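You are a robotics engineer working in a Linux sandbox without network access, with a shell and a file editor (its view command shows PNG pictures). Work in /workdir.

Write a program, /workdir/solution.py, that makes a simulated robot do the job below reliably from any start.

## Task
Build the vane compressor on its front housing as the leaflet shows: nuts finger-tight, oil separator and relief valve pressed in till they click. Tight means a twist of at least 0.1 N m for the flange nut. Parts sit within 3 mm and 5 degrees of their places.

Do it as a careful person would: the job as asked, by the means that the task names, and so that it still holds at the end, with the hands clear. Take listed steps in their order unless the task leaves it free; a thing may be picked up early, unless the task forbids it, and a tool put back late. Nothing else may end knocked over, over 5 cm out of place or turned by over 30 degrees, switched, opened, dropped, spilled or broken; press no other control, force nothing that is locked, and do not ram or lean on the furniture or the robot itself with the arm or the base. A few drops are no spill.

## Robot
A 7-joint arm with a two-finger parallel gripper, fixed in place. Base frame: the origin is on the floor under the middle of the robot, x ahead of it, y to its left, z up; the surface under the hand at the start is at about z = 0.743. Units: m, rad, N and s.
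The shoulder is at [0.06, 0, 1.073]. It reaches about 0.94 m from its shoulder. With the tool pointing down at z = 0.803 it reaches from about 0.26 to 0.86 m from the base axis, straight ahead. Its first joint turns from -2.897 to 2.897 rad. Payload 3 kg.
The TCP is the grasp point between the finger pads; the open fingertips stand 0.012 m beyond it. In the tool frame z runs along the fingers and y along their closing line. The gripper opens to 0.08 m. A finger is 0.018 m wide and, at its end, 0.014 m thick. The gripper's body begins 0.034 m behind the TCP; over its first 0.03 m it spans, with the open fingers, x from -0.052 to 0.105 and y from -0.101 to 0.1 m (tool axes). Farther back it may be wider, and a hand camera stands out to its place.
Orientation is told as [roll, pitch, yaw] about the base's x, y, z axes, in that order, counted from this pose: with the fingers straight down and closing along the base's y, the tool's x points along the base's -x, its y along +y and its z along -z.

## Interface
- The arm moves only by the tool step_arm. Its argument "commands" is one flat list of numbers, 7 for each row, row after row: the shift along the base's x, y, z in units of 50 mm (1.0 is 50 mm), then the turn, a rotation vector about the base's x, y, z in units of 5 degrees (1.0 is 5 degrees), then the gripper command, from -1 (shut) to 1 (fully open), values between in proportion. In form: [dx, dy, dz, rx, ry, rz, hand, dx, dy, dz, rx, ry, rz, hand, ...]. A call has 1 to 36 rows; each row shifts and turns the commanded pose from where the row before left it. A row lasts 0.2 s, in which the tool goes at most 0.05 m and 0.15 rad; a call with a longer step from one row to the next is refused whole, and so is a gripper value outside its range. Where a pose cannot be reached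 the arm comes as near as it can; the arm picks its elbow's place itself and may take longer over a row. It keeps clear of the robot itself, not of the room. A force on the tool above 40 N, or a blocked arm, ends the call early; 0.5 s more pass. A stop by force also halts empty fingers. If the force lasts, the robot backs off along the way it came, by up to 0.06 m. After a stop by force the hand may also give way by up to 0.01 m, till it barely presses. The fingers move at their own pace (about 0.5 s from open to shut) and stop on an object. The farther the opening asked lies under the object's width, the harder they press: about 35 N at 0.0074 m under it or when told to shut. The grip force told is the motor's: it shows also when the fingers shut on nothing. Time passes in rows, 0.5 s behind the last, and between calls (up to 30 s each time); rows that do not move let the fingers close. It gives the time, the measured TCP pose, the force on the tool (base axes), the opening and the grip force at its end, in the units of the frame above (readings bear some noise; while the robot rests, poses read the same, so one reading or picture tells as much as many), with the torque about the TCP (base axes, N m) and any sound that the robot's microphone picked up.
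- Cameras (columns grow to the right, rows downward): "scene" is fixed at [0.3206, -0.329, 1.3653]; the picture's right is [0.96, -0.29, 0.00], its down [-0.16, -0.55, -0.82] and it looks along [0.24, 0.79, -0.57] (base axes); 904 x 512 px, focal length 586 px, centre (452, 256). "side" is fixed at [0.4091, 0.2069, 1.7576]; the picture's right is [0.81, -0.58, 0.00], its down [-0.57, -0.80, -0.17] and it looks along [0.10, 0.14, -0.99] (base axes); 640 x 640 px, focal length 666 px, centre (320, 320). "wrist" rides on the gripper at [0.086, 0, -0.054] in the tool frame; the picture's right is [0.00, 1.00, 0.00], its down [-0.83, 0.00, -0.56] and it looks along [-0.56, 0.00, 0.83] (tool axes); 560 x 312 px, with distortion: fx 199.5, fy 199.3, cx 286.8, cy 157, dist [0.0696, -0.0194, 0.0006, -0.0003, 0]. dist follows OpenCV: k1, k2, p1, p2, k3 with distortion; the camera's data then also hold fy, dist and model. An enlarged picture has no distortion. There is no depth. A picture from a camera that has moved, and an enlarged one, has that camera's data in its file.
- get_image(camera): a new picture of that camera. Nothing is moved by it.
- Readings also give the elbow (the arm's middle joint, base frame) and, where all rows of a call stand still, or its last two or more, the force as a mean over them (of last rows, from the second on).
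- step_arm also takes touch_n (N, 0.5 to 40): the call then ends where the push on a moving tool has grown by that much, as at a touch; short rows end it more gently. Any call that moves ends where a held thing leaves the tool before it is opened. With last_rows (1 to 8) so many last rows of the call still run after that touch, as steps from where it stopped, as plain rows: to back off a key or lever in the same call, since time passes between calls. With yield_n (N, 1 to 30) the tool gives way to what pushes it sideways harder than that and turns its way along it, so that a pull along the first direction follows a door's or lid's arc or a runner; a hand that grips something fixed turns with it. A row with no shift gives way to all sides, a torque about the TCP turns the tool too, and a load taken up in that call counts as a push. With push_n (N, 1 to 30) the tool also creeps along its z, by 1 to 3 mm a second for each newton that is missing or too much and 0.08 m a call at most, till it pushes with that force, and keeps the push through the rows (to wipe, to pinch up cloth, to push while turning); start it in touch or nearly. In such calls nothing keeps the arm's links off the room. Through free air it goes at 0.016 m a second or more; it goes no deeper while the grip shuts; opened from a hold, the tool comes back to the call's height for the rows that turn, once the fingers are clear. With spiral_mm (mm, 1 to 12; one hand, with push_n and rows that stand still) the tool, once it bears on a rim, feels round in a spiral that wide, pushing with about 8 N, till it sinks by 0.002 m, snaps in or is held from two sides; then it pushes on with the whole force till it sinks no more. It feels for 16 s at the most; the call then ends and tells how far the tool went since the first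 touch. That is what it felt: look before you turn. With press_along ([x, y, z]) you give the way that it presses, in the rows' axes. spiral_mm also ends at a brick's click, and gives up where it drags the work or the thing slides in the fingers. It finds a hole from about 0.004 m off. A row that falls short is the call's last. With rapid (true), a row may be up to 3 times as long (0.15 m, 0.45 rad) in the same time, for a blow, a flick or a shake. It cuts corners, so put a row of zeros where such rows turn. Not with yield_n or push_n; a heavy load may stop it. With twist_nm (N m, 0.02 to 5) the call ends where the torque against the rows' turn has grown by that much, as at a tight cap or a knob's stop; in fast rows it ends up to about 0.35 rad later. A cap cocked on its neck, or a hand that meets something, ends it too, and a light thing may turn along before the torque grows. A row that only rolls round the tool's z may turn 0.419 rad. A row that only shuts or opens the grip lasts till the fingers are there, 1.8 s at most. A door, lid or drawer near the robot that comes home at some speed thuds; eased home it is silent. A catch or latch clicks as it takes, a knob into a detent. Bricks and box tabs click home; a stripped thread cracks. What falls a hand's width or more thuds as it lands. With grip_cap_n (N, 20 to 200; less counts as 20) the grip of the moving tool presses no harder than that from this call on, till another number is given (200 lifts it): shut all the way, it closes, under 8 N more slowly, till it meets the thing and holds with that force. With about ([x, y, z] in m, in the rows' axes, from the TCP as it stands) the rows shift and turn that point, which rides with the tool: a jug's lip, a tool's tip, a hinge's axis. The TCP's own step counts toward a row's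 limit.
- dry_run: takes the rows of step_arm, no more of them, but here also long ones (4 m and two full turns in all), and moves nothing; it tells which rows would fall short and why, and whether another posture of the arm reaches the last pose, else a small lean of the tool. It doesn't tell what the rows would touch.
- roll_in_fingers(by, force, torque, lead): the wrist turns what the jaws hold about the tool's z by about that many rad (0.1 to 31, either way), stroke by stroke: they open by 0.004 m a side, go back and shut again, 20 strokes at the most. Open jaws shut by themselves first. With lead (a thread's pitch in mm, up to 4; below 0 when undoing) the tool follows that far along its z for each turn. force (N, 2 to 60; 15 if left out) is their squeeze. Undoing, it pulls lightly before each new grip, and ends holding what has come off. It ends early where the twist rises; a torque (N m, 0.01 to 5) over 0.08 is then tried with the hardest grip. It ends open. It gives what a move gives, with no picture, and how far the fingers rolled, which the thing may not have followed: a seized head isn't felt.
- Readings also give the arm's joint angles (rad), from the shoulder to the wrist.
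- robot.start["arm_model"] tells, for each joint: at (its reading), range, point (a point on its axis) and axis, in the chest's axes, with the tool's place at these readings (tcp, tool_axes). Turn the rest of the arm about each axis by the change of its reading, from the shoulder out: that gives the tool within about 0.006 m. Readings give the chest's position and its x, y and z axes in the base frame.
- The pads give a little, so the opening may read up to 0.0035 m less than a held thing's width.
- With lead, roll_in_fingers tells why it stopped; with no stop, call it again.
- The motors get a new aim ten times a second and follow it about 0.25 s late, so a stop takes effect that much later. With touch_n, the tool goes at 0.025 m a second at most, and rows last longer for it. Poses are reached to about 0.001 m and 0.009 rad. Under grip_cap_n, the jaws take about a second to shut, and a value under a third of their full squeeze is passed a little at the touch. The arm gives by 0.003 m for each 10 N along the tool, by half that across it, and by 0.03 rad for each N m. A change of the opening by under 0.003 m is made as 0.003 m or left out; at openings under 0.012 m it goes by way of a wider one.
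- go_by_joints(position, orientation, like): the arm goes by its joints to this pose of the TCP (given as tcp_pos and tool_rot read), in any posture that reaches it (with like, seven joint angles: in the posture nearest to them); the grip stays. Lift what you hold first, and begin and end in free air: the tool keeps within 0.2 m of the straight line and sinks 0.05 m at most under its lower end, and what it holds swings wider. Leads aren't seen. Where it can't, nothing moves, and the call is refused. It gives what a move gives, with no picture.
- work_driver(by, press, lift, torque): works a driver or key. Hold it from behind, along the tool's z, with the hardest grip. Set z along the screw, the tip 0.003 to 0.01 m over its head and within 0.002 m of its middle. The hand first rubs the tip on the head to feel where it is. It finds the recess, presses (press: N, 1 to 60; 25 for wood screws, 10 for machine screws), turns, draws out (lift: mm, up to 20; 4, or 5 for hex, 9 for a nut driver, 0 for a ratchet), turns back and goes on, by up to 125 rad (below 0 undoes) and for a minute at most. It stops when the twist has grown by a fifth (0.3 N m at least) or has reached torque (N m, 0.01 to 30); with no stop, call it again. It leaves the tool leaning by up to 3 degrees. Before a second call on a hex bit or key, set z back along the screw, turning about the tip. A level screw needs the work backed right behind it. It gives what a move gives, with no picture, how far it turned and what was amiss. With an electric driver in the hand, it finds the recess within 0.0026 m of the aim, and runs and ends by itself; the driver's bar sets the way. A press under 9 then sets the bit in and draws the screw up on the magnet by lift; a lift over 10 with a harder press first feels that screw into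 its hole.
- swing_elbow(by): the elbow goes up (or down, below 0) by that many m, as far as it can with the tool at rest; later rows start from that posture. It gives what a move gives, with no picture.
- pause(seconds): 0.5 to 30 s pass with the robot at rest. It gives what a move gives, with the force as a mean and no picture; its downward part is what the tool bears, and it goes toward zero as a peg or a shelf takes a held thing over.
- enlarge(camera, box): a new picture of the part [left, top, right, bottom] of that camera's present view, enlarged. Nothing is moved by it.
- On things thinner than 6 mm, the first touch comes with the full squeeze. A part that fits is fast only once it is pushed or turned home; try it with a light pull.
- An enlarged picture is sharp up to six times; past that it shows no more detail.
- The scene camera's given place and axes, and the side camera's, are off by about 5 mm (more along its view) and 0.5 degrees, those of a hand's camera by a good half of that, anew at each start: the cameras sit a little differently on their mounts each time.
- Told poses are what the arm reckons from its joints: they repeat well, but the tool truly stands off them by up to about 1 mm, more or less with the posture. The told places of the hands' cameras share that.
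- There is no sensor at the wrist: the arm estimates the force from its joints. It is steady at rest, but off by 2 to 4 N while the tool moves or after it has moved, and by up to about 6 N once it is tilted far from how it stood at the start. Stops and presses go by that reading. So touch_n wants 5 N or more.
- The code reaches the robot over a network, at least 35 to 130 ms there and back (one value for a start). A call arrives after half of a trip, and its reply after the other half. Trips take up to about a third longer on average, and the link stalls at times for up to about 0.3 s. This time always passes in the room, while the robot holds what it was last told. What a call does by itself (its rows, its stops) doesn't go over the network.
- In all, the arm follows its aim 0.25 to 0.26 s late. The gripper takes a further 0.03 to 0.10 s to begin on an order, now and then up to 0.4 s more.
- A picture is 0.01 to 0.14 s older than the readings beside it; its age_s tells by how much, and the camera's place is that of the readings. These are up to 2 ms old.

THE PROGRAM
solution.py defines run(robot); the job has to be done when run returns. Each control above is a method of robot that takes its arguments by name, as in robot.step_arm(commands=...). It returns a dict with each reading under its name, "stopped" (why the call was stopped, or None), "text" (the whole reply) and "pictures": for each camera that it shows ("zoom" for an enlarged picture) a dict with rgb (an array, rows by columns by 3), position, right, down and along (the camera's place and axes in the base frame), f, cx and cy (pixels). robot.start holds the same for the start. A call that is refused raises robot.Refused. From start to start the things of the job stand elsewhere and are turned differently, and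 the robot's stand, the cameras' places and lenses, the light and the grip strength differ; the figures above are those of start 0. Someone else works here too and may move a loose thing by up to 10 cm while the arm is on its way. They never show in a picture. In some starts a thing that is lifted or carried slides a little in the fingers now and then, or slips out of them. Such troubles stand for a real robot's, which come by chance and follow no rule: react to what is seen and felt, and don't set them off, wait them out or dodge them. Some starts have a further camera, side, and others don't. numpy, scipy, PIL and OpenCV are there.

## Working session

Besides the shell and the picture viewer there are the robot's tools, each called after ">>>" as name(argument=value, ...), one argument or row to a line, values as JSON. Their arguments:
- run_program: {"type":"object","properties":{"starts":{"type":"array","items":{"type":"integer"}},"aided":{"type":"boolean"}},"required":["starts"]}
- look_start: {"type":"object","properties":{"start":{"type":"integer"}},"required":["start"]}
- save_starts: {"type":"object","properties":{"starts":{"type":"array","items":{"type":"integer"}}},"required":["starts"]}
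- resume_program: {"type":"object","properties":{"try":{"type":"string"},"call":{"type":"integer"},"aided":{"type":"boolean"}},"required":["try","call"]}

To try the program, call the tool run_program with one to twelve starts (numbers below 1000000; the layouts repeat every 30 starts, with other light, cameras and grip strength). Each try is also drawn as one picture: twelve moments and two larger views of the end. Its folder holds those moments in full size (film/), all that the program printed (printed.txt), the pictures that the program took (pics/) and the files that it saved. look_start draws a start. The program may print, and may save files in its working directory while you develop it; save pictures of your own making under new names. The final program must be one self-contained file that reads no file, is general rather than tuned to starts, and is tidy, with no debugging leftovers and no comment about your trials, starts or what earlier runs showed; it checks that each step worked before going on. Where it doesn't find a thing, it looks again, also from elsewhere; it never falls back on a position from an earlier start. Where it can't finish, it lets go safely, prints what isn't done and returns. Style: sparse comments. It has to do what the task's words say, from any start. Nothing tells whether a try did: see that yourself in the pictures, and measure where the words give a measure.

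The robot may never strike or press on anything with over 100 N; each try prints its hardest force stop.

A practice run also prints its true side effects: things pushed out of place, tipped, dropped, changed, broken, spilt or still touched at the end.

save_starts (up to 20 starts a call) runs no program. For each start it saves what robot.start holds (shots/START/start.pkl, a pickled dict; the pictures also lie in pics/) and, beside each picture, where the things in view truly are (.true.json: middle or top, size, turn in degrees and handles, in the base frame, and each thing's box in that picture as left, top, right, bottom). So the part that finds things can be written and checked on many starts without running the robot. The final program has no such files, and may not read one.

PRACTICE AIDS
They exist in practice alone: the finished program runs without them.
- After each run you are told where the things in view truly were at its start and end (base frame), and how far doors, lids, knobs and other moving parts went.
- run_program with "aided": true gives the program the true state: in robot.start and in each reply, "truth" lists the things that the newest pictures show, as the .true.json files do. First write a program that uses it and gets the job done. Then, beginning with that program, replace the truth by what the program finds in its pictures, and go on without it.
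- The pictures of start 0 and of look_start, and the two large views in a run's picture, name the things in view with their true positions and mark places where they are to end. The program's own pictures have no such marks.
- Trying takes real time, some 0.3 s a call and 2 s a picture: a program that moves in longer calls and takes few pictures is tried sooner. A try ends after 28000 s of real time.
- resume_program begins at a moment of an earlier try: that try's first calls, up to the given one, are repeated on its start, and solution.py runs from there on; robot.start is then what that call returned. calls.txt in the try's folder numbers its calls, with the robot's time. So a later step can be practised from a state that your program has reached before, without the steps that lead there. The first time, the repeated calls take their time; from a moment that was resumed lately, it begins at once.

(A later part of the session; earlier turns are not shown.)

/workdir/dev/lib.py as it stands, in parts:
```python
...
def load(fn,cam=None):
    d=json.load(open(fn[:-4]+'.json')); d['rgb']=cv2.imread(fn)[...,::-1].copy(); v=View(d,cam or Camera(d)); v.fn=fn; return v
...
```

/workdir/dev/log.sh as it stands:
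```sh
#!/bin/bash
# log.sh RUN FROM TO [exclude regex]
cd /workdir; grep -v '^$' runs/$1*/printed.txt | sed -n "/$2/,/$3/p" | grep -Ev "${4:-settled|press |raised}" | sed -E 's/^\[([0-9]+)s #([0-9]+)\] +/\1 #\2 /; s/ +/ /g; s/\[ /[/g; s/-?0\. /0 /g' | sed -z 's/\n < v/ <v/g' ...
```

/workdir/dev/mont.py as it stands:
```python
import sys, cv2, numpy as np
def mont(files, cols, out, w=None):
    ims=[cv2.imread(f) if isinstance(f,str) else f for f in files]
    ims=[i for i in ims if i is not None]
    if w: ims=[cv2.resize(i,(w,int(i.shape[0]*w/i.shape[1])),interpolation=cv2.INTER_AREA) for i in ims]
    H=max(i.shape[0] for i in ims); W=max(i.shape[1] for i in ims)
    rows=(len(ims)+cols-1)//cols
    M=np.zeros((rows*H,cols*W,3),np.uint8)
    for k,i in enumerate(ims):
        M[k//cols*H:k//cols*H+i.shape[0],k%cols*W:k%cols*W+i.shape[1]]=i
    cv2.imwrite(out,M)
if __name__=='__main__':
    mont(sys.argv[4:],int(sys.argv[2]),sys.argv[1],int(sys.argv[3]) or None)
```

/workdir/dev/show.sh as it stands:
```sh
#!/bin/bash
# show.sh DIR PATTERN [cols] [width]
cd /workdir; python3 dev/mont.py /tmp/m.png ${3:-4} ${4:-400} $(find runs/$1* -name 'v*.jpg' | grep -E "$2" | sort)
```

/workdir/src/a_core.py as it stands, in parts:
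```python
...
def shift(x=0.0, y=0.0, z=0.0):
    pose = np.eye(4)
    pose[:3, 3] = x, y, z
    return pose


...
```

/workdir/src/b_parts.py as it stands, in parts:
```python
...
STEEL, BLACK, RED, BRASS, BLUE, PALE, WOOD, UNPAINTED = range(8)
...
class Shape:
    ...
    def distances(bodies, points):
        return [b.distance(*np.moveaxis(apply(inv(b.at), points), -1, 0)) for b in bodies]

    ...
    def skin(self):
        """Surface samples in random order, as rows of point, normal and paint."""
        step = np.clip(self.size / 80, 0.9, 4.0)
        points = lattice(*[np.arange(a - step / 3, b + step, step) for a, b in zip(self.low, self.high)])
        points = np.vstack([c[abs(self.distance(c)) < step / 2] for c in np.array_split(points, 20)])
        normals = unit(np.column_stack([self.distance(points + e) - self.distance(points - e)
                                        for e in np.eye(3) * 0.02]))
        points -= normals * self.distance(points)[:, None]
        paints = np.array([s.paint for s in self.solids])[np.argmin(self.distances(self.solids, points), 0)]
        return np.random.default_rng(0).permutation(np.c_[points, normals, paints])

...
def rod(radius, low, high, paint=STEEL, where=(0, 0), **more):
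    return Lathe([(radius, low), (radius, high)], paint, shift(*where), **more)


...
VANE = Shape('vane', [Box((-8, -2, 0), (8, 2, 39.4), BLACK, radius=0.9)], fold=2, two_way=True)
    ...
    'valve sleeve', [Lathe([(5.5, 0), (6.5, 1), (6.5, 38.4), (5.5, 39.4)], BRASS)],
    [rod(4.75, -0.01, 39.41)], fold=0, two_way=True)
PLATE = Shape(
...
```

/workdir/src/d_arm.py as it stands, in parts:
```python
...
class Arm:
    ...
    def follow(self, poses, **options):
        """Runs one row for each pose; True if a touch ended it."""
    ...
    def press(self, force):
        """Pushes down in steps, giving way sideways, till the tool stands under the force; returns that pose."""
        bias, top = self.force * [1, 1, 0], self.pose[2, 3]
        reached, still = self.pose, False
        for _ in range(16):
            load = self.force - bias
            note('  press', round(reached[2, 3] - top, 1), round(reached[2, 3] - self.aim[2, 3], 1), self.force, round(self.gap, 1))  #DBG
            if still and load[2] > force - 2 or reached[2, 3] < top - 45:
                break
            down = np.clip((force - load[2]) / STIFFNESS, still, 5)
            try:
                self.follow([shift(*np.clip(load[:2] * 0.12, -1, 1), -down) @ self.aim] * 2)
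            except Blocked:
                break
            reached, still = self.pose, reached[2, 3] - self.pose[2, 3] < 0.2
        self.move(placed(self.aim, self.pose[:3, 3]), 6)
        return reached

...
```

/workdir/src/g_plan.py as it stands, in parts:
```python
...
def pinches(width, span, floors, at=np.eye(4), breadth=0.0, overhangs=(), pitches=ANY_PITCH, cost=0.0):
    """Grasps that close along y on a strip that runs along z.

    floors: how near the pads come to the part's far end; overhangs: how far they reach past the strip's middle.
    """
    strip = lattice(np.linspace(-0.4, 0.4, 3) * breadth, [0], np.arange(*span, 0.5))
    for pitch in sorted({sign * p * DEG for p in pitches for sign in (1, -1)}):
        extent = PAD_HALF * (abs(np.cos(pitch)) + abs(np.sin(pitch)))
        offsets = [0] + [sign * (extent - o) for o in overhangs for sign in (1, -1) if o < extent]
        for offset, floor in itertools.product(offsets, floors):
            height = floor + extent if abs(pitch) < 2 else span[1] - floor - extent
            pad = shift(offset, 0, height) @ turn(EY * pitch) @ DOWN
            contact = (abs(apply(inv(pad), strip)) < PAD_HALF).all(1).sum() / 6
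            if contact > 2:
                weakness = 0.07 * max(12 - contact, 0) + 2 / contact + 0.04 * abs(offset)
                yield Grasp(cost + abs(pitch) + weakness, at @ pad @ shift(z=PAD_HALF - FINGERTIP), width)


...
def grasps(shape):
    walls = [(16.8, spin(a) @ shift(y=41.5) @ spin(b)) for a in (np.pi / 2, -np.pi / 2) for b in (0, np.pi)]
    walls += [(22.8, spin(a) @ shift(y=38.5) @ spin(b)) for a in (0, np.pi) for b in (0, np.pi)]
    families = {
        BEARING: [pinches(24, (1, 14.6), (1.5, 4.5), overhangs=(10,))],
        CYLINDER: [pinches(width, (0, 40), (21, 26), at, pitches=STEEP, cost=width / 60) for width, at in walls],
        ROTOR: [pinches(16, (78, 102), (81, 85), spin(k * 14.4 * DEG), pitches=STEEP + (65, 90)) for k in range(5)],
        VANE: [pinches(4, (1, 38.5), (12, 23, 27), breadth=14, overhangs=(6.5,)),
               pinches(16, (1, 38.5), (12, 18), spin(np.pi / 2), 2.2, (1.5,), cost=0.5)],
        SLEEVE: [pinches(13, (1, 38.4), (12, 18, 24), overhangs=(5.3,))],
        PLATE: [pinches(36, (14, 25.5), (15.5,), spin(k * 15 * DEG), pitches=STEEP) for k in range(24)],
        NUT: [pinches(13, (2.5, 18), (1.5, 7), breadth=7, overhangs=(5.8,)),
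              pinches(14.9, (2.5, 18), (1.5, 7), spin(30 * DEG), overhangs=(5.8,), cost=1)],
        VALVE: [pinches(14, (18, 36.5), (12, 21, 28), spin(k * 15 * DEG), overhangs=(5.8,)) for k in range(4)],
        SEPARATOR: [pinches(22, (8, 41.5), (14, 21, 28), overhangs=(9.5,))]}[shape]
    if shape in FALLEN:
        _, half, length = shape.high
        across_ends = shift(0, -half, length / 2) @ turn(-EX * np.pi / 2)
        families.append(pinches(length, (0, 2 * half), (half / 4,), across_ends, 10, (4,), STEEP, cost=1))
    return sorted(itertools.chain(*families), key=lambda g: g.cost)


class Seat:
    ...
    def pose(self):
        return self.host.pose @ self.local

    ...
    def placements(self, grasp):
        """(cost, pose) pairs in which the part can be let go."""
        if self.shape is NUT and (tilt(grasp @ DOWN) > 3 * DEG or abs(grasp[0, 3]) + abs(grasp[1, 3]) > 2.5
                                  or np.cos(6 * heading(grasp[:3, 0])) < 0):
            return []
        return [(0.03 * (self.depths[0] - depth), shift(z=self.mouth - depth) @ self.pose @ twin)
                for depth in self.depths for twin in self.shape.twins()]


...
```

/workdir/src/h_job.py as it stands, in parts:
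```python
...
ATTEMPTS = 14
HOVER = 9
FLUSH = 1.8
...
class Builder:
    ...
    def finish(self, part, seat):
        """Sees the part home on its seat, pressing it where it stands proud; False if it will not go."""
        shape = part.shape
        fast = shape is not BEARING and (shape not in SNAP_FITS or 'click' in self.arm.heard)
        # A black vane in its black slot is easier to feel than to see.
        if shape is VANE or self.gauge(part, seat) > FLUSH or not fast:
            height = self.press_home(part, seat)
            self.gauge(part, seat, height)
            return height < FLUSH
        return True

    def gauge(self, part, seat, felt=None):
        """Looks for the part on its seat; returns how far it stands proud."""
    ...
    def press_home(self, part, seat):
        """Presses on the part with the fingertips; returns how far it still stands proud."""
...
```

```bash
cd /workdir && dev/log.sh 018 'resumed' '== flange' 'raised|settled|press |checkp|TRUTH vane' 170 | head -120
```

```text
309 #1 resumed [-0.1 -0.36 58.81]
309 #1 ===== vane 7 401.2
313 #1 drag [-33.38 -30.18 0 ] 0 (115.7,-86.3,-45.0) yaw 87.1 tilt 0.0
317 #2 off course [0.39 -0.16 58.78] [0 0 0.]
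320 #5 on top [-0.21 -0.86 -0.82] [0.4 0.3 3.9]
324 #6 dragged [-21.31 37.04 -0.72] [2.6 -2. 5.3] None
the fingers cannot get at the vane
334 #10 suspects [(0.91, '(86.0,-135.1,-60.0) yaw 167.5 tilt 90.0'), (0.5, '(87.3,-133.1,-62.0) yaw 168.0 tilt 0.0'), (0.44, '(92.4,-110.1,-62.0) yaw 164.4 tilt 0.0'), (0
339 #12 confirm vane [0.78 0.77 0.94 0.94] (86.2,-134.9,-60.0) yaw 167.4 tilt 90.0 <v002_confirm
342 #14 confirm vane [0.77 0.77 0.78 0.79] (86.1,-135.0,-60.0) yaw 167.4 tilt 90.0 <v003_confirm
346 #24 plan 4.68 Seat False part (86.1,-135.0,-60.0) yaw 167.4 tilt 90.0 grasp (-0.0,-13.6,33.1) yaw 90.0 tilt 45.0 30 lean 45 strain 0.54
351 #27 recheck 0.9 [0.16 -0.3 0 ] 0.0 <v004_recheck
355 #32 gripped 14.8 32.5 [0.7 2.2 0.9]
367 #36 drift tray [0.86 0.97 0.36] [-0.15 -0.8 0 ] 0.2 yaw 78 <v005_hover
373 #39 led in 8.0 of 7.0 False [1.4 0.7 -0.6] [-0.27 0.23]
376 #43 plan 1.05 Seat True part (208.1,-92.2,-57.0) yaw 89.8 tilt 0.0 grasp (-2.3,0.0,39.5) yaw 0.0 tilt 0.0 18 lean 0 strain 0
380 #46 recheck 0.69 [-0.63 1.21 0 ] 1.1 <v006_recheck
384 #52 gripped 3.1 33.0 [0.4 -0.4 -0.7]
392 #55 drift slotted rotor [0.72 0.8 0.53] [-0.13 0.05 0 ] -0.1 yaw 6 <v007_hover
399 #57 led in 26.1 of 25.0 False [0.1 0.4 -0.7] [0.18 -0.53]
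404 #61 pressed to 0.7
408 #65 drift slotted rotor [0.81 0.82 0.78] [-0.03 0.07 0 ] 0.2 yaw -12
408 #65 gauge [0.65 0.98 0.49] (-0.8,0.2,0.0) yaw 1.9 tilt 0.0 <v008_gauge
409 #66 ===== valve sleeve 8 499.6
410 #66 plan 0.34 Seat True part (-188.4,-62.4,-62.0) yaw -45.3 tilt 0.0 grasp (0.0,0.0,36.5) yaw 0.0 tilt 0.0 27 lean 0 strain 0
412 #68 recheck 0.76 [-0.09 -0.23 0 ] 0.0 <v009_recheck
416 #73 gripped 12.0 32.6 [0.8 -0.4 -0.5]
427 #76 in hand 0.62 [0 0.51 -0.14] [0 0 0.]
427 #76 in hand 0.64 [0.43 0.49 -0.44] [0 0 0.]
427 #76 in hand 0.65 [1.55 0.49 -1.5 ] [0 1.35 0 ]
427 #76 drift oval cylinder [0.78 0.99 0.54] [0.12 -0.06 0 ] 0.2 yaw 78 <v010_hover
435 #79 led in 22.5 of 22.0 False [0.7 -1.7 -1.1] [0.19 0.77]
438 #82 drift oval cylinder [0.8 0.99 0.55] [0.6 -0.1 0 ] 0.2 yaw 78
438 #82 gauge [0.62 0.25 0.47] (-0.7,-0.0,-0.0) yaw -25.0 tilt 0.0 <v011_gauge
443 #85 drift oval cylinder [0.83 0.98 0.34] [0.28 0.03 0 ] 0.1 yaw -12
443 #85 gauge [0.68 0.29 0.55] (-0.7,0.2,-0.0) yaw -34.9 tilt 0.0 <v012_gauge
445 #86 TRUTH valve sleeve [0 39.1 19.6] 210.1 0 [0.61 39.61]
445 #86 ===== valve sleeve 9 531.6
447 #86 plan 0.37 Seat True part (307.4,16.8,-62.0) yaw 99.2 tilt 0.0 grasp (0.0,0.0,36.5) yaw 0.0 tilt 0.0 27 lean 0 strain 0
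451 #88 recheck 0.78 [-0.07 0.3 0 ] -0.0 <v013_recheck
454 #92 gripped 12.2 32.7 [0.8 -1.1 -1.9]
463 #95 in hand 0.53 [0 0.15 -8.31] [0 0 0.]
463 #95 in hand 0.63 [1.36 0.16 -9.43] [0 0 0.]
463 #95 in hand 0.66 [2.38 0.19 -10.58] [0 1.27 0 ]
463 #95 drift oval cylinder [0.69 0.98 0.56] [0.37 0.38 0 ] 0.1 yaw -72 <v014_hover
467 #97 in hand 0.57 [0 -0.3 0.67] [0 0 -0.]
467 #97 in hand 0.63 [1.32 -0.25 -0.21] [0 0 -0.]
467 #97 in hand 0.72 [0.17 -0.27 0.71] [0 -2.3 0 ]
467 #97 drift oval cylinder [0.76 0.99 0.57] [0.56 0.3 0 ] 0.2 yaw -102 <v015_hover
472 #99 led in 1.5 of 22.0 True [0.5 -1. -0.8] [-0.31 -0.04]
478 #102 eased in 1.5
480 #104 in hand 0.64 [0 -0.04 0.03] [0 0 -0.]
480 #104 in hand 0.65 [-0.64 -0.06 0.51] [0 0 -0.]
480 #104 in hand 0.66 [-0.31 -0.05 0.14] [0 0.53 0 ]
480 #104 drift oval cylinder [0.73 0.97 0.56] [0.61 0.38 -0.01] 0.2 yaw -102 <v016_hover
492 #107 led in 23.1 of 22.0 False [0.9 -0.7 -1.4] [-0.41 -0.4 ]
495 #110 drift oval cylinder [0.8 0.99 0.57] [0.32 0.86 0 ] -0.3 yaw -102
495 #110 gauge [0.64 0.22 0.43] (-0.5,-0.0,-0.0) yaw 27.6 tilt 0.0 <v017_gauge
501 #113 drift oval cylinder [0.75 0.99 0.59] [0.3 0.67 0 ] -0.2 yaw -12
501 #113 gauge [0.64 0.32 0.51] (-0.6,-0.1,-0.0) yaw -12.4 tilt 0.0 <v018_gauge
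503 #114 TRUTH valve sleeve [-0.5 -39.7 19.6] 91.1 0 [0.61 39.61]
503 #114 TRUTH valve sleeve [0 39.1 19.6] 210.1 0 [0.61 39.61]
503 #114 ===== end plate 10 576.7
503 #114 plan 0.4 Seat True part (-179.5,83.1,-62.0) yaw -3.5 tilt 0.0 grasp (0.0,0.0,28.0) yaw 90.0 tilt 0.0 50 lean 0 strain 0
507 #116 recheck 0.77 [-0.03 0.08 0 ] 0.0 <v019_recheck
512 #120 gripped 35.9 32.9 [0.7 0.3 1.9]
520 #123 in hand 0.69 [0 0.27 -0.26] [0 0 -0.14]
520 #123 in hand 0.7 [0.18 0.3 -0.37] [0 0 -0.12]
520 #123 in hand 0.71 [0.18 0.28 -0.39] [0.12 -0.22 -0.09]
520 #123 drift oval cylinder [0.61 0.96 0.3 ] [0.66 0.65 0 ] -0.1 yaw -12 <v020_hover
531 #127 led in 26.2 of 26.0 False [1. -1. -1.8] [0.26 -0.56]
534 #130 drift oval cylinder [0.5 0.67 0.2 ] [0.26 0.6 0 ] -4.8 yaw -12
534 #130 gauge [0.68 0.95 0.84] (0.6,0.4,-0.0) yaw 0.1 tilt 0.0 <v021_gauge
534 #131 TRUTH end plate [0.2 0.3 53.6] 0.1 0 [40.61 66.61]
534 #131 ===== needle bearing 11 603.4
535 #131 plan 0.36 Seat True part (-208.4,-113.2,-62.0) yaw -21.5 tilt 0.0 grasp (0.0,0.0,17.0) yaw 0.0 tilt 0.0 38 lean 0 strain 0
537 #133 recheck 0.77 [-0.06 0.1 0 ] 0.0 <v022_recheck
540 #137 gripped 22.9 32.9 [0.4 -0.1 -1.6]
548 #140 in hand 0.74 [0 -0.17 -0.3 ] [0 0 0.]
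548 #140 in hand 0.76 [-0.4 -0.18 -0.02] [0 0 -0.]
548 #140 in hand 0.76 [-0.5 -0.18 0.04] [0 0.23 0 ]
548 #140 drift end plate [0.6 0.97 0.5 ] [0.37 0.34 0 ] 0.0 yaw 3 <v023_hover
554 #143 led in 1.3 of 2.5 False [-1. 1.6 4.8] [0.07 0.24]
559 #146 drift end plate [0.55 0.95 0.73] [0.44 0.37 0 ] -0.2 yaw 3
559 #146 gauge [0.22 0.86 0.77] (0.0,-1.2,0.0) yaw 31.8 tilt 0.0 <v024_gauge
590 #154 pressed to 2.2
594 #156 drift end plate [0.62 0.98 0.69] [0.13 0.21 0 ] -0.0 yaw 3
594 #156 gauge [0.69 0.96 0.8 ] (-0.7,0.5,0.0) yaw -21.7 tilt 0.0 <v025_gauge
the fingers cannot get at the needle bearing
652 #157 suspects [(0.49, '(-2.5,-41.7,66.0) yaw 51.9 tilt 90.0'), (0.39, '(39.1,-41.0,66.0) yaw 52.0 tilt 90.0')] <v026_search
656 #158 confirm needle bearing [0.44 0.45 0.46 0.36] (-2.1,-41.8,66.0) yaw 51.9 tilt 90.0 <v027_confirm
660 #161 confirm needle bearing [0.25 0.25 0.21 0.16] (-1.5,-42.3,66.0) yaw 51.9 tilt 90.0 <v028_confirm
663 #163 confirm needle bearing [0.15 0.31 0.19 0.32] (42.1,-41.3,66.0) yaw 52.0 tilt 90.0 <v029_confirm
666 #165 confirm needle bearing [0.2 0.2 0.22 0.21] (42.5,-40.9,66.0) yaw 51.9 tilt 90.0 <v030_confirm
673 #167 suspects [(0.45, '(39.8,35.2,66.0) yaw 51.9 tilt 90.0'), (0.44, '(47.7,-27.2,66.0) yaw 51.7 tilt 90.0'), (0.41, '(48.4,30.0,66.0) yaw 51.9 tilt 90.0')] <v031_sea
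675 #168 confirm needle bearing [0.41 0.44 0.42 0.19] (43.6,32.9,66.0) yaw 51.8 tilt 90.0 <v032_confirm
679 #170 confirm needle bearing [0.24 0.23 0.26 0.22] (43.7,32.8,66.0) yaw 51.7 tilt 90.0 <v033_confirm
681 #172 confirm needle bearing [0.08 0.1 0.11 0.15] (49.6,-25.4,72.2) yaw -164.6 tilt 76.5 <v034_confirm
689 #174 suspects [(0.56, '(-5.1,-38.5,-40.0) yaw 51.9 tilt 90.0'), (0.43, '(-40.3,15.2,66.0) yaw 51.9 tilt 90.0'), (0.42, '(-28.8,22.7,66.0) yaw 51.9 tilt 90.0')] <v035_
695 #176 confirm needle bearing [0.01 0.01 0.01 0.02] (-2.3,-37.4,-40.0) yaw 51.9 tilt 90.0 <v036_confirm
697 #178 confirm needle bearing [0.03 0.04 0.05 0.05] (-40.8,20.3,66.0) yaw 51.8 tilt 90.0 <v037_confirm
700 #180 suspects [] <v038_search
702 #182 suspects [] <v039_search
704 #184 suspects [] <v040_search
706 #187 suspects [] <v041_search
710 #189 suspects [(0.4, '(19.4,-51.3,66.0) yaw 51.9 tilt 90.0')] <v042_search
713 #191 confirm needle bearing [0.1 0.18 0.21 0.39] (20.4,-53.7,77.3) yaw 108.6 tilt 75.0 <v043_confirm
717 #193 confirm needle bearing [0.21 0.19 0.16 0.15] (20.3,-53.4,77.3) yaw 108.9 tilt 75.0 <v044_confirm
723 #195 suspects [(0.41, '(13.0,58.7,-40.0) yaw 51.7 tilt 90.0'), (0.34, '(-40.0,10.2,66.0) yaw 52.1 tilt 90.0')] <v045_search
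727 #197 confirm needle bearing [0.03 0.67 0.02 0.7 ] (10.9,50.5,-40.0) yaw 51.8 tilt 90.0 <v046_confirm
732 #199 confirm needle bearing [0.07 0.07 0.07 0.06] (9.5,49.8,-40.0) yaw 52.0 tilt 90.0 <v047_confirm
736 #201 confirm needle bearing [0.04 0.03 0.05 0.04] (-39.7,10.7,66.0) yaw 52.1 tilt 90.0 <v048_confirm
741 #203 suspects [(0.37, '(70.6,44.7,-40.0) yaw 52.3 tilt 90.0'), (0.36, '(54.8,9.9,66.0) yaw 52.0 tilt 90.0')] <v049_search
746 #205 confirm needle bearing [0.22 0.23 0.19 0.5 ] (69.9,52.0,-53.6) yaw 43.7 tilt 91.0 <v050_confirm
748 #206 off course [-2.89 -2.02 -0.63] [0 0 0.]
750 #208 confirm needle bearing [0.31 0.31 0.24 0.27] (69.9,52.1,-53.6) yaw 43.8 tilt 91.0 <v051_confirm
751 #209 confirm needle bearing [0.08 0.13 0.07 0.13] (51.8,9.3,66.0) yaw 52.0 tilt 90.0 <v052_confirm
757 #211 suspects [(0.4, '(146.7,39.8,-32.0) yaw 51.9 tilt 90.0'), (0.33, '(145.8,11.0,-32.0) yaw 51.8 tilt 90.0')] <v053_search
760 #213 confirm needle bearing [0.03 0.17 0.04 0.17] (150.6,41.2,-32.0) yaw 51.8 tilt 90.0 <v054_confirm
761 #214 confirm needle bearing [0.05 0.15 0.05 0.17] (150.3,10.0,-32.0) yaw 51.9 tilt 90.0 <v055_confirm
```

```bash
cd /workdir && dev/log.sh 018 '== flange' 'END' 'raised|settled|press |checkp|TRUTH vane' 170 | head -20
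```

```text
(no output)
```

```bash
cd /workdir && dev/show.sh 018 'v0(05|10|11|14|15|16|21|24|25)' 3 520; dev/log.sh 018 '== needle' 'cannot get' 'zzz' 100 | grep -E 'press|raised'
```

```text
560 #146 raised [(9.1, 0.22), (11.9, 0.31), (12.6, 0.32), (14.7, 0.69)] <v024_gauge
565 #148 press 0.0 0.0 [0.8 0.6 0.2] 15.6
569 #149 press -0.3 4.7 [-0.6 -0.6 9.6] 15.6
573 #150 press -4.1 5.9 [-1.3 -1.9 11.5] 15.9
578 #151 press -7.8 7.2 [-6.4 0.7 16.9] 15.9
582 #152 press -11.7 7.4 [-0.2 0.6 15.4] 15.9
590 #154 pressed to 2.2
594 #156 raised [] <v025_gauge
```

View /tmp/m.png

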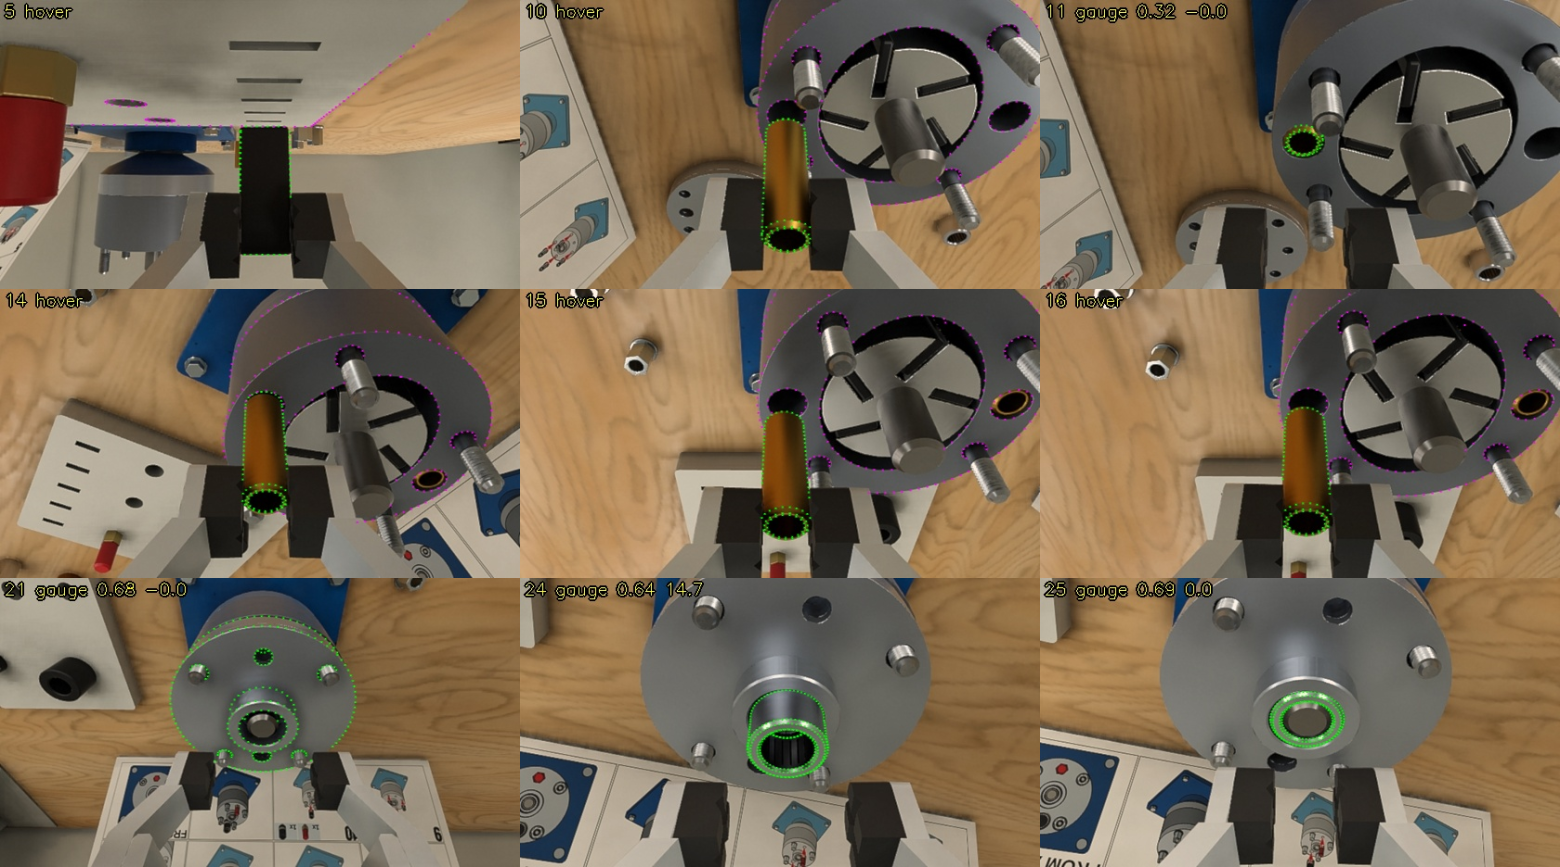

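```bash
cd /workdir && python3 - <<'EOF'
p='src/d_arm.py'; s=open(p).read()
s=s.replace('''            try:
                self.follow([shift(*np.clip(load[:2] * 0.12, -1, 1), -down) @ self.aim] * 2)
            except Blocked:
                break
            reached, still = self.pose, reached[2, 3] - self.pose[2, 3] < 0.2
''','''            step = np.append(np.clip(load[:2] * 0.12, -1, 1), -down)
            try:
                self.follow([shift(*step * share) @ self.aim for share in (0.35, 0.7, 1)])
            except Blocked:
                return min(reached, self.pose, key=lambda p: p[2, 3])
            reached, still = self.pose, reached[2, 3] - self.pose[2, 3] < 0.2
''')
open(p,'w').write(s)
p='src/b_parts.py'; s=open(p).read()
s=s.replace('''        paints = np.array([s.paint for s in self.solids])[np.argmin(self.distances(self.solids, points), 0)]
''','''        bodies = self.solids + [hole for hole in self.holes if hole.paint == UNPAINTED]
        paints = np.array([b.paint for b in bodies])[np.abs(self.distances(bodies, points)).argmin(0)]
''')
s=s.replace("[rod(4.75, -0.01, 39.41)]","[rod(4.75, -0.01, 39.41, UNPAINTED)]")
open(p,'w').write(s)
p='src/g_plan.py'; s=open(p).read()
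s=s.replace('''                weakness = 0.07 * max(12 - contact, 0) + 2 / contact + 0.04 * abs(offset)
''','''                weakness = (0.07 * max(12 - contact, 0) + 2 / contact + 0.04 * abs(offset)
                            + 0.03 * max(floor - max(span[1] - 21, floors[0]), 0))
''')
s=s.replace("pinches(4, (1, 38.5), (12, 23, 27)","pinches(4, (1, 38.5), (12, 18, 27)")
s=s.replace("(0.03 * (self.depths[0] - depth)","(0.01 * (self.depths[0] - depth)")
open(p,'w').write(s)
p='src/h_job.py'; s=open(p).read()
s=s.replace("HOVER = 9","HOVER = 12")
s=s.replace('''        if shape is VANE or self.gauge(part, seat) > FLUSH or not fast:
            height = self.press_home(part, seat)
            self.gauge(part, seat, height)
            return height < FLUSH
        return True
''','''        if shape is not VANE and self.gauge(part, seat) < FLUSH and fast:
            return True
        for _ in range(2):
            height = self.press_home(part, seat)
            self.gauge(part, seat, height)
            if height < FLUSH:
                return True
        return False
''')
open(p,'w').write(s)
EOF
python3 dev/resume.py 018 11; dev/build.sh /tmp/ov.py; sed -n '234,240p;364,369p' runs/018*/calls.txt
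```

```text
['[534s #130] checkpoint 11\n']
1869 solution.py
234 398.1 s step_arm
235 398.1 s enlarge
236 398.3 s get_image
237 401.2 s step_arm
238 408.4 s step_arm
239 410.1 s step_arm
240 412.1 s step_arm
364 601.8 s step_arm
365 603.4 s step_arm
366 603.5 s enlarge
367 603.7 s get_image
368 607.4 s step_arm
369 607.4 s enlarge
```

>>> resume_program(
  try="018_start1",
  call=367,
  aided=true,
)

```text
start 1: the program ran to its end; ended at 1909 s after 308 calls; force stops 1, the hardest at 40 N; side effects: none; picture: runs/019_start1/film.png
truly, at the start (base frame, m): needle bearing middle [0.83, 0.036, 0.757], turned 88.0 degrees; needle bearing middle [0.543, 0.042, 0.757], turned -103.0 degrees; oval cylinder middle [0.603, 0.139, 0.77], turned 85.0 degrees; slotted rotor middle [0.365, -0.196, 0.802], turned 38.0 degrees; vane middle [0.487, -0.318, 0.774], turned -12.0 degrees; vane middle [0.481, -0.343, 0.774], turned -12.0 degrees; vane middle [0.476, -0.369, 0.774], turned -12.0 degrees; vane middle [0.47, -0.394, 0.774], turned -12.0 degrees; vane middle [0.465, -0.419, 0.774], turned -12.0 degrees; valve sleeve middle [0.561, -0.489, 0.769], turned -2.0 degrees; valve sleeve middle [0.588, 0.012, 0.769], turned 16.0 degrees; end plate middle [0.729, -0.027, 0.763], turned -106.0 degrees; flange nut middle [0.584, -0.058, 0.759], turned -146.0 degrees; flange nut middle [0.492, -0.098, 0.759], turned -97.0 degrees; flange nut middle [0.471, -0.152, 0.759], turned -126.0 degrees; flange nut middle [0.478, -0.2, 0.759], turned -64.0 degrees
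truly, at the end (base frame, m): needle bearing middle [0.61, -0.185, 0.87], turned -97.0 degrees; oval cylinder middle [0.609, -0.185, 0.832], turned -102.0 degrees; slotted rotor middle [0.61, -0.185, 0.826], turned 43.0 degrees; vane middle [0.478, -0.249, 0.752], turned 66.0 degrees; valve sleeve middle [0.561, -0.489, 0.769], turned -2.0 degrees; valve sleeve middle [0.648, -0.193, 0.831], turned 119.0 degrees; end plate middle [0.609, -0.184, 0.865], turned -102.0 degrees; flange nut middle [0.577, -0.21, 0.875], turned -112.0 degrees; flange nut middle [0.59, -0.149, 0.875], turned -102.0 degrees; flange nut middle [0.638, -0.215, 0.875], turned -106.0 degrees; flange nut middle [0.647, -0.169, 0.875], turned -112.0 degrees; oil separator middle [0.643, -0.191, 0.88], turned -102.0 degrees; relief valve middle [0.575, -0.177, 0.877], turned -45.0 degrees; vane rack middle [0.546, -0.384, 0.772], turned -102.0 degrees
```

```bash
cd /workdir && dev/log.sh 019 'resumed' 'END' 'raised|settled|checkp|in hand' 150 | grep -v ' roll ' | head -130; grep -m3 ' roll ' -A14 runs/019*/printed.txt | cut -c1-900 | head -40
```

```text
149 #1 resumed [-0.27 0.58 1.1 ]
149 #1 ===== needle bearing 11 602.8
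151 #1 plan 0.45 Seat True part (-208.4,-113.2,-62.0) yaw -21.5 tilt 0.0 grasp (0.0,0.0,17.0) yaw 0.0 tilt 0.0 38 lean 0 strain 0
154 #3 recheck 0.77 [0 -0.12 0 ] 0.0 <v001_recheck
158 #7 gripped 22.6 33.2 [-0.2 -0.6 0 ]
165 #10 drift end plate [0.57 0.98 0.52] [0.26 1.22 0 ] -0.1 yaw 3 <v002_hover
172 #14 led in 1.4 of 2.5 False [0.2 -0.2 3.2] [0.28 -0.01]
177 #17 drift end plate [0.55 0.94 0.73] [0.22 1.06 0 ] 0.1 yaw 3
177 #17 gauge [0.23 0.84 0.81] (0.3,-1.1,-0.0) yaw 43.4 tilt 0.0 <v003_gauge
182 #19 press 0.0 0.0 [0.8 -0.8 0.2] 15.6
186 #20 press -0.4 4.6 [-1.2 -0.2 10.2] 15.6
190 #21 press -3.5 6.5 [-3.2 -1.3 13. ] 15.6
195 #22 press -6.8 8.2 [-3.6 -1.1 16.6] 15.6
201 #23 press -11.8 7.4 [-0.5 -0.4 15.2] 15.6
211 #24 press -13.6 10.3 [-3. -0.3 21.9] 15.6
227 #25 press -13.7 12.9 [-5.4 -0.1 29.6] 15.6
242 #26 pressed to 0.2
245 #28 drift end plate [0.67 0.98 0.67] [0.65 1.14 0 ] -0.0 yaw 3
245 #28 gauge [0.68 0.96 0.77] (-0.0,0.4,-0.0) yaw 25.5 tilt 0.0 <v004_gauge
246 #29 TRUTH needle bearing [0.2 0.3 58.6] 5.1 0 [50.61 66.61]
246 #29 ===== flange nut 12 640.5
246 #29 plan 0.48 Seat True part (-3.3,-143.0,-62.0) yaw 96.8 tilt 0.0 grasp (0.0,0.0,19.5) yaw 0.0 tilt 0.0 27 lean 0 strain 0
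248 #31 recheck 0.76 [-0.27 0.03 0 ] -1.3 <v005_recheck
252 #35 gripped 12.5 33.4 [0.1 0.2 -0.6]
261 #38 drift end plate [0.64 0.96 0.52] [0.31 0.82 0 ] -0.2 yaw 18 <v006_hover
266 #40 led in -0.6 of 2.0 False [-0.4 -0.9 5.3] [0.27 -0.9 ]
266 #40 press 0.0 3.3 [-0.4 -0.9 5.3] 12.5
267 #41 press 0.0 4.4 [-0.8 -1.2 7.4] 12.5
268 #42 eased in -0.6
271 #44 drift end plate [0.65 0.97 0.54] [0.17 0.77 0 ] -0.1 yaw 18 <v007_hover <v008_hover
286 #51 led in 1.0 of 0.0 False [-0.1 -1.3 -1. ] [0.03 0.35]
288 #55 plan 0.58 Seat True part (-118.6,-51.9,-62.0) yaw 138.1 tilt 0.0 grasp (0.0,0.0,19.5) yaw 0.0 tilt 0.0 27 lean 0 strain 0
293 #59 recheck 0.77 [-0.21 0.28 0 ] -2.8 <v009_recheck
297 #63 gripped 12.5 32.9 [1.2 -0.9 -2.1]
306 #66 drift end plate [0.73 0.94 0.41] [0.29 1.12 0 ] -0.0 yaw -42 <v010_hover <v011_hover
320 #72 led in 0.8 of 0.0 False [1.2 0.5 -1.7] [-0.37 0.53]
322 #74 plan 0.5 Seat True part (-60.4,-132.8,-62.0) yaw 124.9 tilt 0.0 grasp (0.0,0.0,19.5) yaw 0.0 tilt 0.0 27 lean 0 strain 0
326 #77 recheck 0.77 [-0.46 0.24 0 ] -0.5 <v012_recheck
329 #81 gripped 12.5 32.5 [1.3 0.1 -1.5]
340 #84 drift end plate [0.76 0.95 0.4 ] [0.44 1.12 0 ] 0.0 yaw -42 <v013_hover <v014_hover
352 #88 led in 0.9 of 0.0 False [-0.1 0 -1.6] [0.18 0.41]
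354 #90 plan 0.5 Seat True part (42.5,-126.1,-62.0) yaw 99.6 tilt 0.0 grasp (0.0,0.0,19.5) yaw 0.0 tilt 0.0 27 lean 0 strain 0
358 #93 recheck 0.01 [-1.08 1.26 0 ] 16.5 <v015_recheck
the flange nut is no longer where it was
366 #96 suspects [(0.68, '(-15.0,-172.5,-62.0) yaw 84.9 tilt 0.0'), (0.67, '(-15.0,-172.4,-62.0) yaw 144.4 tilt 0.0'), (0.34, '(-66.0,-63.8,-43.3) yaw
371 #98 confirm flange nut [0.74 0.74 0.76 0.76] (-15.0,-172.7,-62.0) yaw 85.1 tilt 0.0 <v017_confirm
374 #100 confirm flange nut [0.72 0.72 0.72 0.72] (-15.0,-172.8,-62.0) yaw 84.3 tilt 0.0 <v018_confirm
374 #100 plan 0.5 Seat True part (-15.0,-172.8,-62.0) yaw 84.3 tilt 0.0 grasp (0.0,0.0,19.5) yaw 0.0 tilt 0.0 27 lean 0 strain 0
377 #102 recheck 0.76 [-0.19 -0.32 0 ] 0.9 <v019_recheck
380 #106 gripped 12.5 32.6 [0.3 -0.4 -1.5]
390 #109 drift end plate [0.66 0.97 0.52] [0.2 0.73 0 ] -0.2 yaw 18 <v020_hover
395 #112 led in -0.6 of 2.0 True [1.6 0.4 -0.5] [-0.02 -0.22]
395 #112 press 0.0 0.0 [1.6 0.4 -0.5] 12.5
397 #113 press 0.0 2.8 [0 0.5 6.3] 12.5
399 #114 press 0.0 3.8 [-1. 0.8 8.1] 12.5
401 #115 eased in -0.6
404 #117 drift end plate [0.63 0.97 0.54] [0.08 0.79 0 ] -0.3 yaw 18 <v021_hover <v022_hover
420 #124 led in 0.4 of 0.0 False [0.6 -1.5 -1.6] [-0.38 -0.17]
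422 #128 plan 0.47 Seat True part (-200.4,-130.0,-63.0) yaw 117.1 tilt 0.1 grasp (0.0,0.0,19.5) yaw 0.0 tilt 0.0 27 lean 0 strain 0
426 #132 recheck 0.71 [-2.06 -1.12 0 ] 1.2 <v023_recheck
430 #136 gripped 12.5 33.0 [1.5 -0.2 -0.8]
440 #139 drift end plate [0.69 0.97 0.54] [0.15 0.87 0 ] -0.2 yaw 18 <v024_hover
446 #142 led in 0.3 of 2.0 True [1. -0.3 -2.4] [-0.07 -1.01]
tcp_pos: [0.6379, -0.2147, 0.8911]
tool_rot: [0.0, -0.009, -1.962]
ft_force: [0.1, -0.1, -1.8]
mean force: [0.28, -0.04, -2.06]
moment: [0.03, 0.19, 0.09]
finger_gap: 0.0216
grasp_force: 0.0
joint angles: [-0.108, 0.449, -0.257, 1.962, 0.15, 0.75, 1.51]
elbow: [0.265, -0.0441, 1.323]
chest position: [0.0001, -0.0, 1.073]
chest axes: [[1.0, 0.0, 0.0], [0.0, 1.0, 0.0], [0.0, 0.0, 1.0]]
fingers rolled: 17.977
strokes: 7
522 #143 13.213851922521712
tcp_pos: [0.6378, -0.2149, 0.8899]
tool_rot: [-0.003, 0.0, -2.663]
ft_force: [1.5, -0.3, -2.1]
mean force: [1.76, -0.09, -1.96]
moment: [-0.11, 0.23, 0.11]
finger_gap: 0.0213
grasp_force: 0.1
joint angles: [0.133, 0.499, -0.518, 1.951, 0.347, 0.78, 2.08]
elbow: [0.2779, -0.0121, 1.316]
chest position: [0.0001, -0.0, 1.073]
chest axes: [[1.0, 0.0, 0.0], [0.0, 1.0, 0.0], [0.0, 0.0, 1.0]]
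fingers rolled: 19.548
strokes: 7
647 #144 12.013851922521667
tcp_pos: [0.6381, -0.215, 0.8906]
tool_rot: [0.0, 0.001, 2.244]
ft_force: [1.4, -0.9, -0.7]
mean force: [1.44, -0.7, -0.75]
moment: [0.04, 0.2, -0.01]
finger_gap: 0.0211
grasp_force: 0.1
joint angles: [-0.644, 0.456, 0.302, 1.962, -0.194, 0.752, -2.473]
elbow: [0.2419, -0.1059, 1.3219]
chest position: [0.0001, -0.0, 1.073]
chest axes: [[1.0, 0.0, 0.0], [0.0, 1.0, 0.0], [0.0, 0.0, 1.0]]
fingers rolled: 8.29
strokes: 8
stopped: the twist at the wrist rose to the torque asked for
785 #145 12.713851922521599
786 #147 drift end plate [0.66 0.98 0.69] [-0.82 0.87 0 ] -0.3 yaw 129
787 #147 gauge [0.63 0.99 0.99] (0.8,1.0,-0.0) yaw -9.0 tilt 0.0 <v025_gauge
788 #148 TRUTH flange nut [23.6 34. 63.6] -9.9 0 [54.61 72.61]
788 #148 ===== flange nut 13 1004.1
788 #148 plan 0.57 Seat True part (274.6,-230.5,-62.7) yaw 57.4 tilt 0.3 grasp (0.0,0.0,19.5) yaw 0.0 tilt 0.0 27 lean 0 strain 0
790 #150 recheck 0.76 [-2.01 1.69 0 ] 0.0 <v026_recheck
794 #154 gripped 12.5 33.2 [-0.2 -1.5 -0.7]
804 #157 drift end plate [0.64 0.96 0.55] [-1.23 0.45 0 ] -0.3 yaw 78 <v027_hover <v028_hover
816 #161 led in 0.9 of 0.0 False [1.4 0.2 -1.8] [0.22 0.11]
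818 #163 plan 0.49 Seat True part (-100.4,-149.9,-62.8) yaw 72.2 tilt 0.2 grasp (0.0,0.0,19.5) yaw 0.0 tilt 0.0 27 lean 0 strain 0
822 #166 recheck 0.67 [-2.39 1.48 0 ] 1.0 <v029_recheck
825 #170 gripped 12.5 33.3 [1.3 -1.1 -0.4]
835 #173 drift end plate [0.66 0.97 0.54] [-1.07 0.58 0 ] -0.3 yaw 78 <v030_hover
839 #175 led in -0.2 of 2.0 True [1.1 -0.2 -1.4] [0.8 -0.07]
tcp_pos: [0.5907, -0.1489, 0.8902]
tool_rot: [-0.002, 0.012, -2.136]
ft_force: [0.9, -0.9, -2.5]
mean force: [0.48, -0.51, -2.82]
moment: [0.13, 0.01, -0.04]
finger_gap: 0.0216
grasp_force: 0.0
joint angles: [0.045, 0.293, -0.318, 2.217, 0.171, 0.649, 1.738]
elbow: [0.2271, -0.0181, 1.353]
chest position: [0.0001, -0.0, 1.073]
[522s #143] roll {'by': 25, 'lead': 0.2, 'force': 20, 'torque': 0.25} t: 871.7
tcp_pos: [0.6379, -0.2147, 0.8911]
tool_rot: [0.0, -0.009, -1.962]
ft_force: [0.1, -0.1, -1.8]
mean force: [0.28, -0.04, -2.06]
moment: [0.03, 0.19, 0.09]
finger_gap: 0.0216
grasp_force: 0.0
joint angles: [-0.108, 0.449, -0.257, 1.962, 0.15, 0.75, 1.51]
elbow: [0.265, -0.0441, 1.323]
chest position: [0.0001, -0.0, 1.073]
chest axes: [[1.0, 0.0, 0.0], [0.0, 1.0, 0.0], [0.0, 0.0, 1.0]]
fingers rolled: 17.977
strokes: 7
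[522s #143] 13.213851922521712
[647s #144] roll {'by': 25, 'lead': 0.2, 'force': 20, 'torque': 0.25} t: 939.1
tcp_pos: [0.6378, -0.2149, 0.8899]
tool_rot: [-0.003, 0.0, -2.663]
ft_force: [1.5, -0.3, -2.1]
mean force: [1.76, -0.09, -1.96]
moment: [-0.11, 0.23, 0.11]
finger_gap: 0.0213
grasp_force: 0.1
joint angles: [0.133, 0.499, -0.518, 1.951, 0.347, 0.78, 2.08]
elbow: [0.2779, -0.0121, 1.316]
chest position: [0.0001, -0.0, 1.073]
chest axes: [[1.0, 0.0, 0.0], [0.0, 1.0, 0.0], [0.0, 0.0, 1.0]]
fingers rolled: 19.548
strokes: 7
[647s #144] 12.013851922521667
[785s #145] roll {'by': 25, 'lead': 0.2, 'force': 20, 'torque': 0.25} t: 1002.6
tcp_pos: [0.6381, -0.215, 0.8906]
tool_rot: [0.0, 0.001, 2.244]
ft_force: [1.4, -0.9, -0.7]
mean force: [1.44, -0.7, -0.75]
moment: [0.04, 0.2, -0.01]
finger_gap: 0.0211
grasp_force: 0.1
joint angles: [-0.644, 0.456, 0.302, 1.962, -0.194, 0.752, -2.473]
elbow: [0.2419, -0.1059, 1.3219]
```

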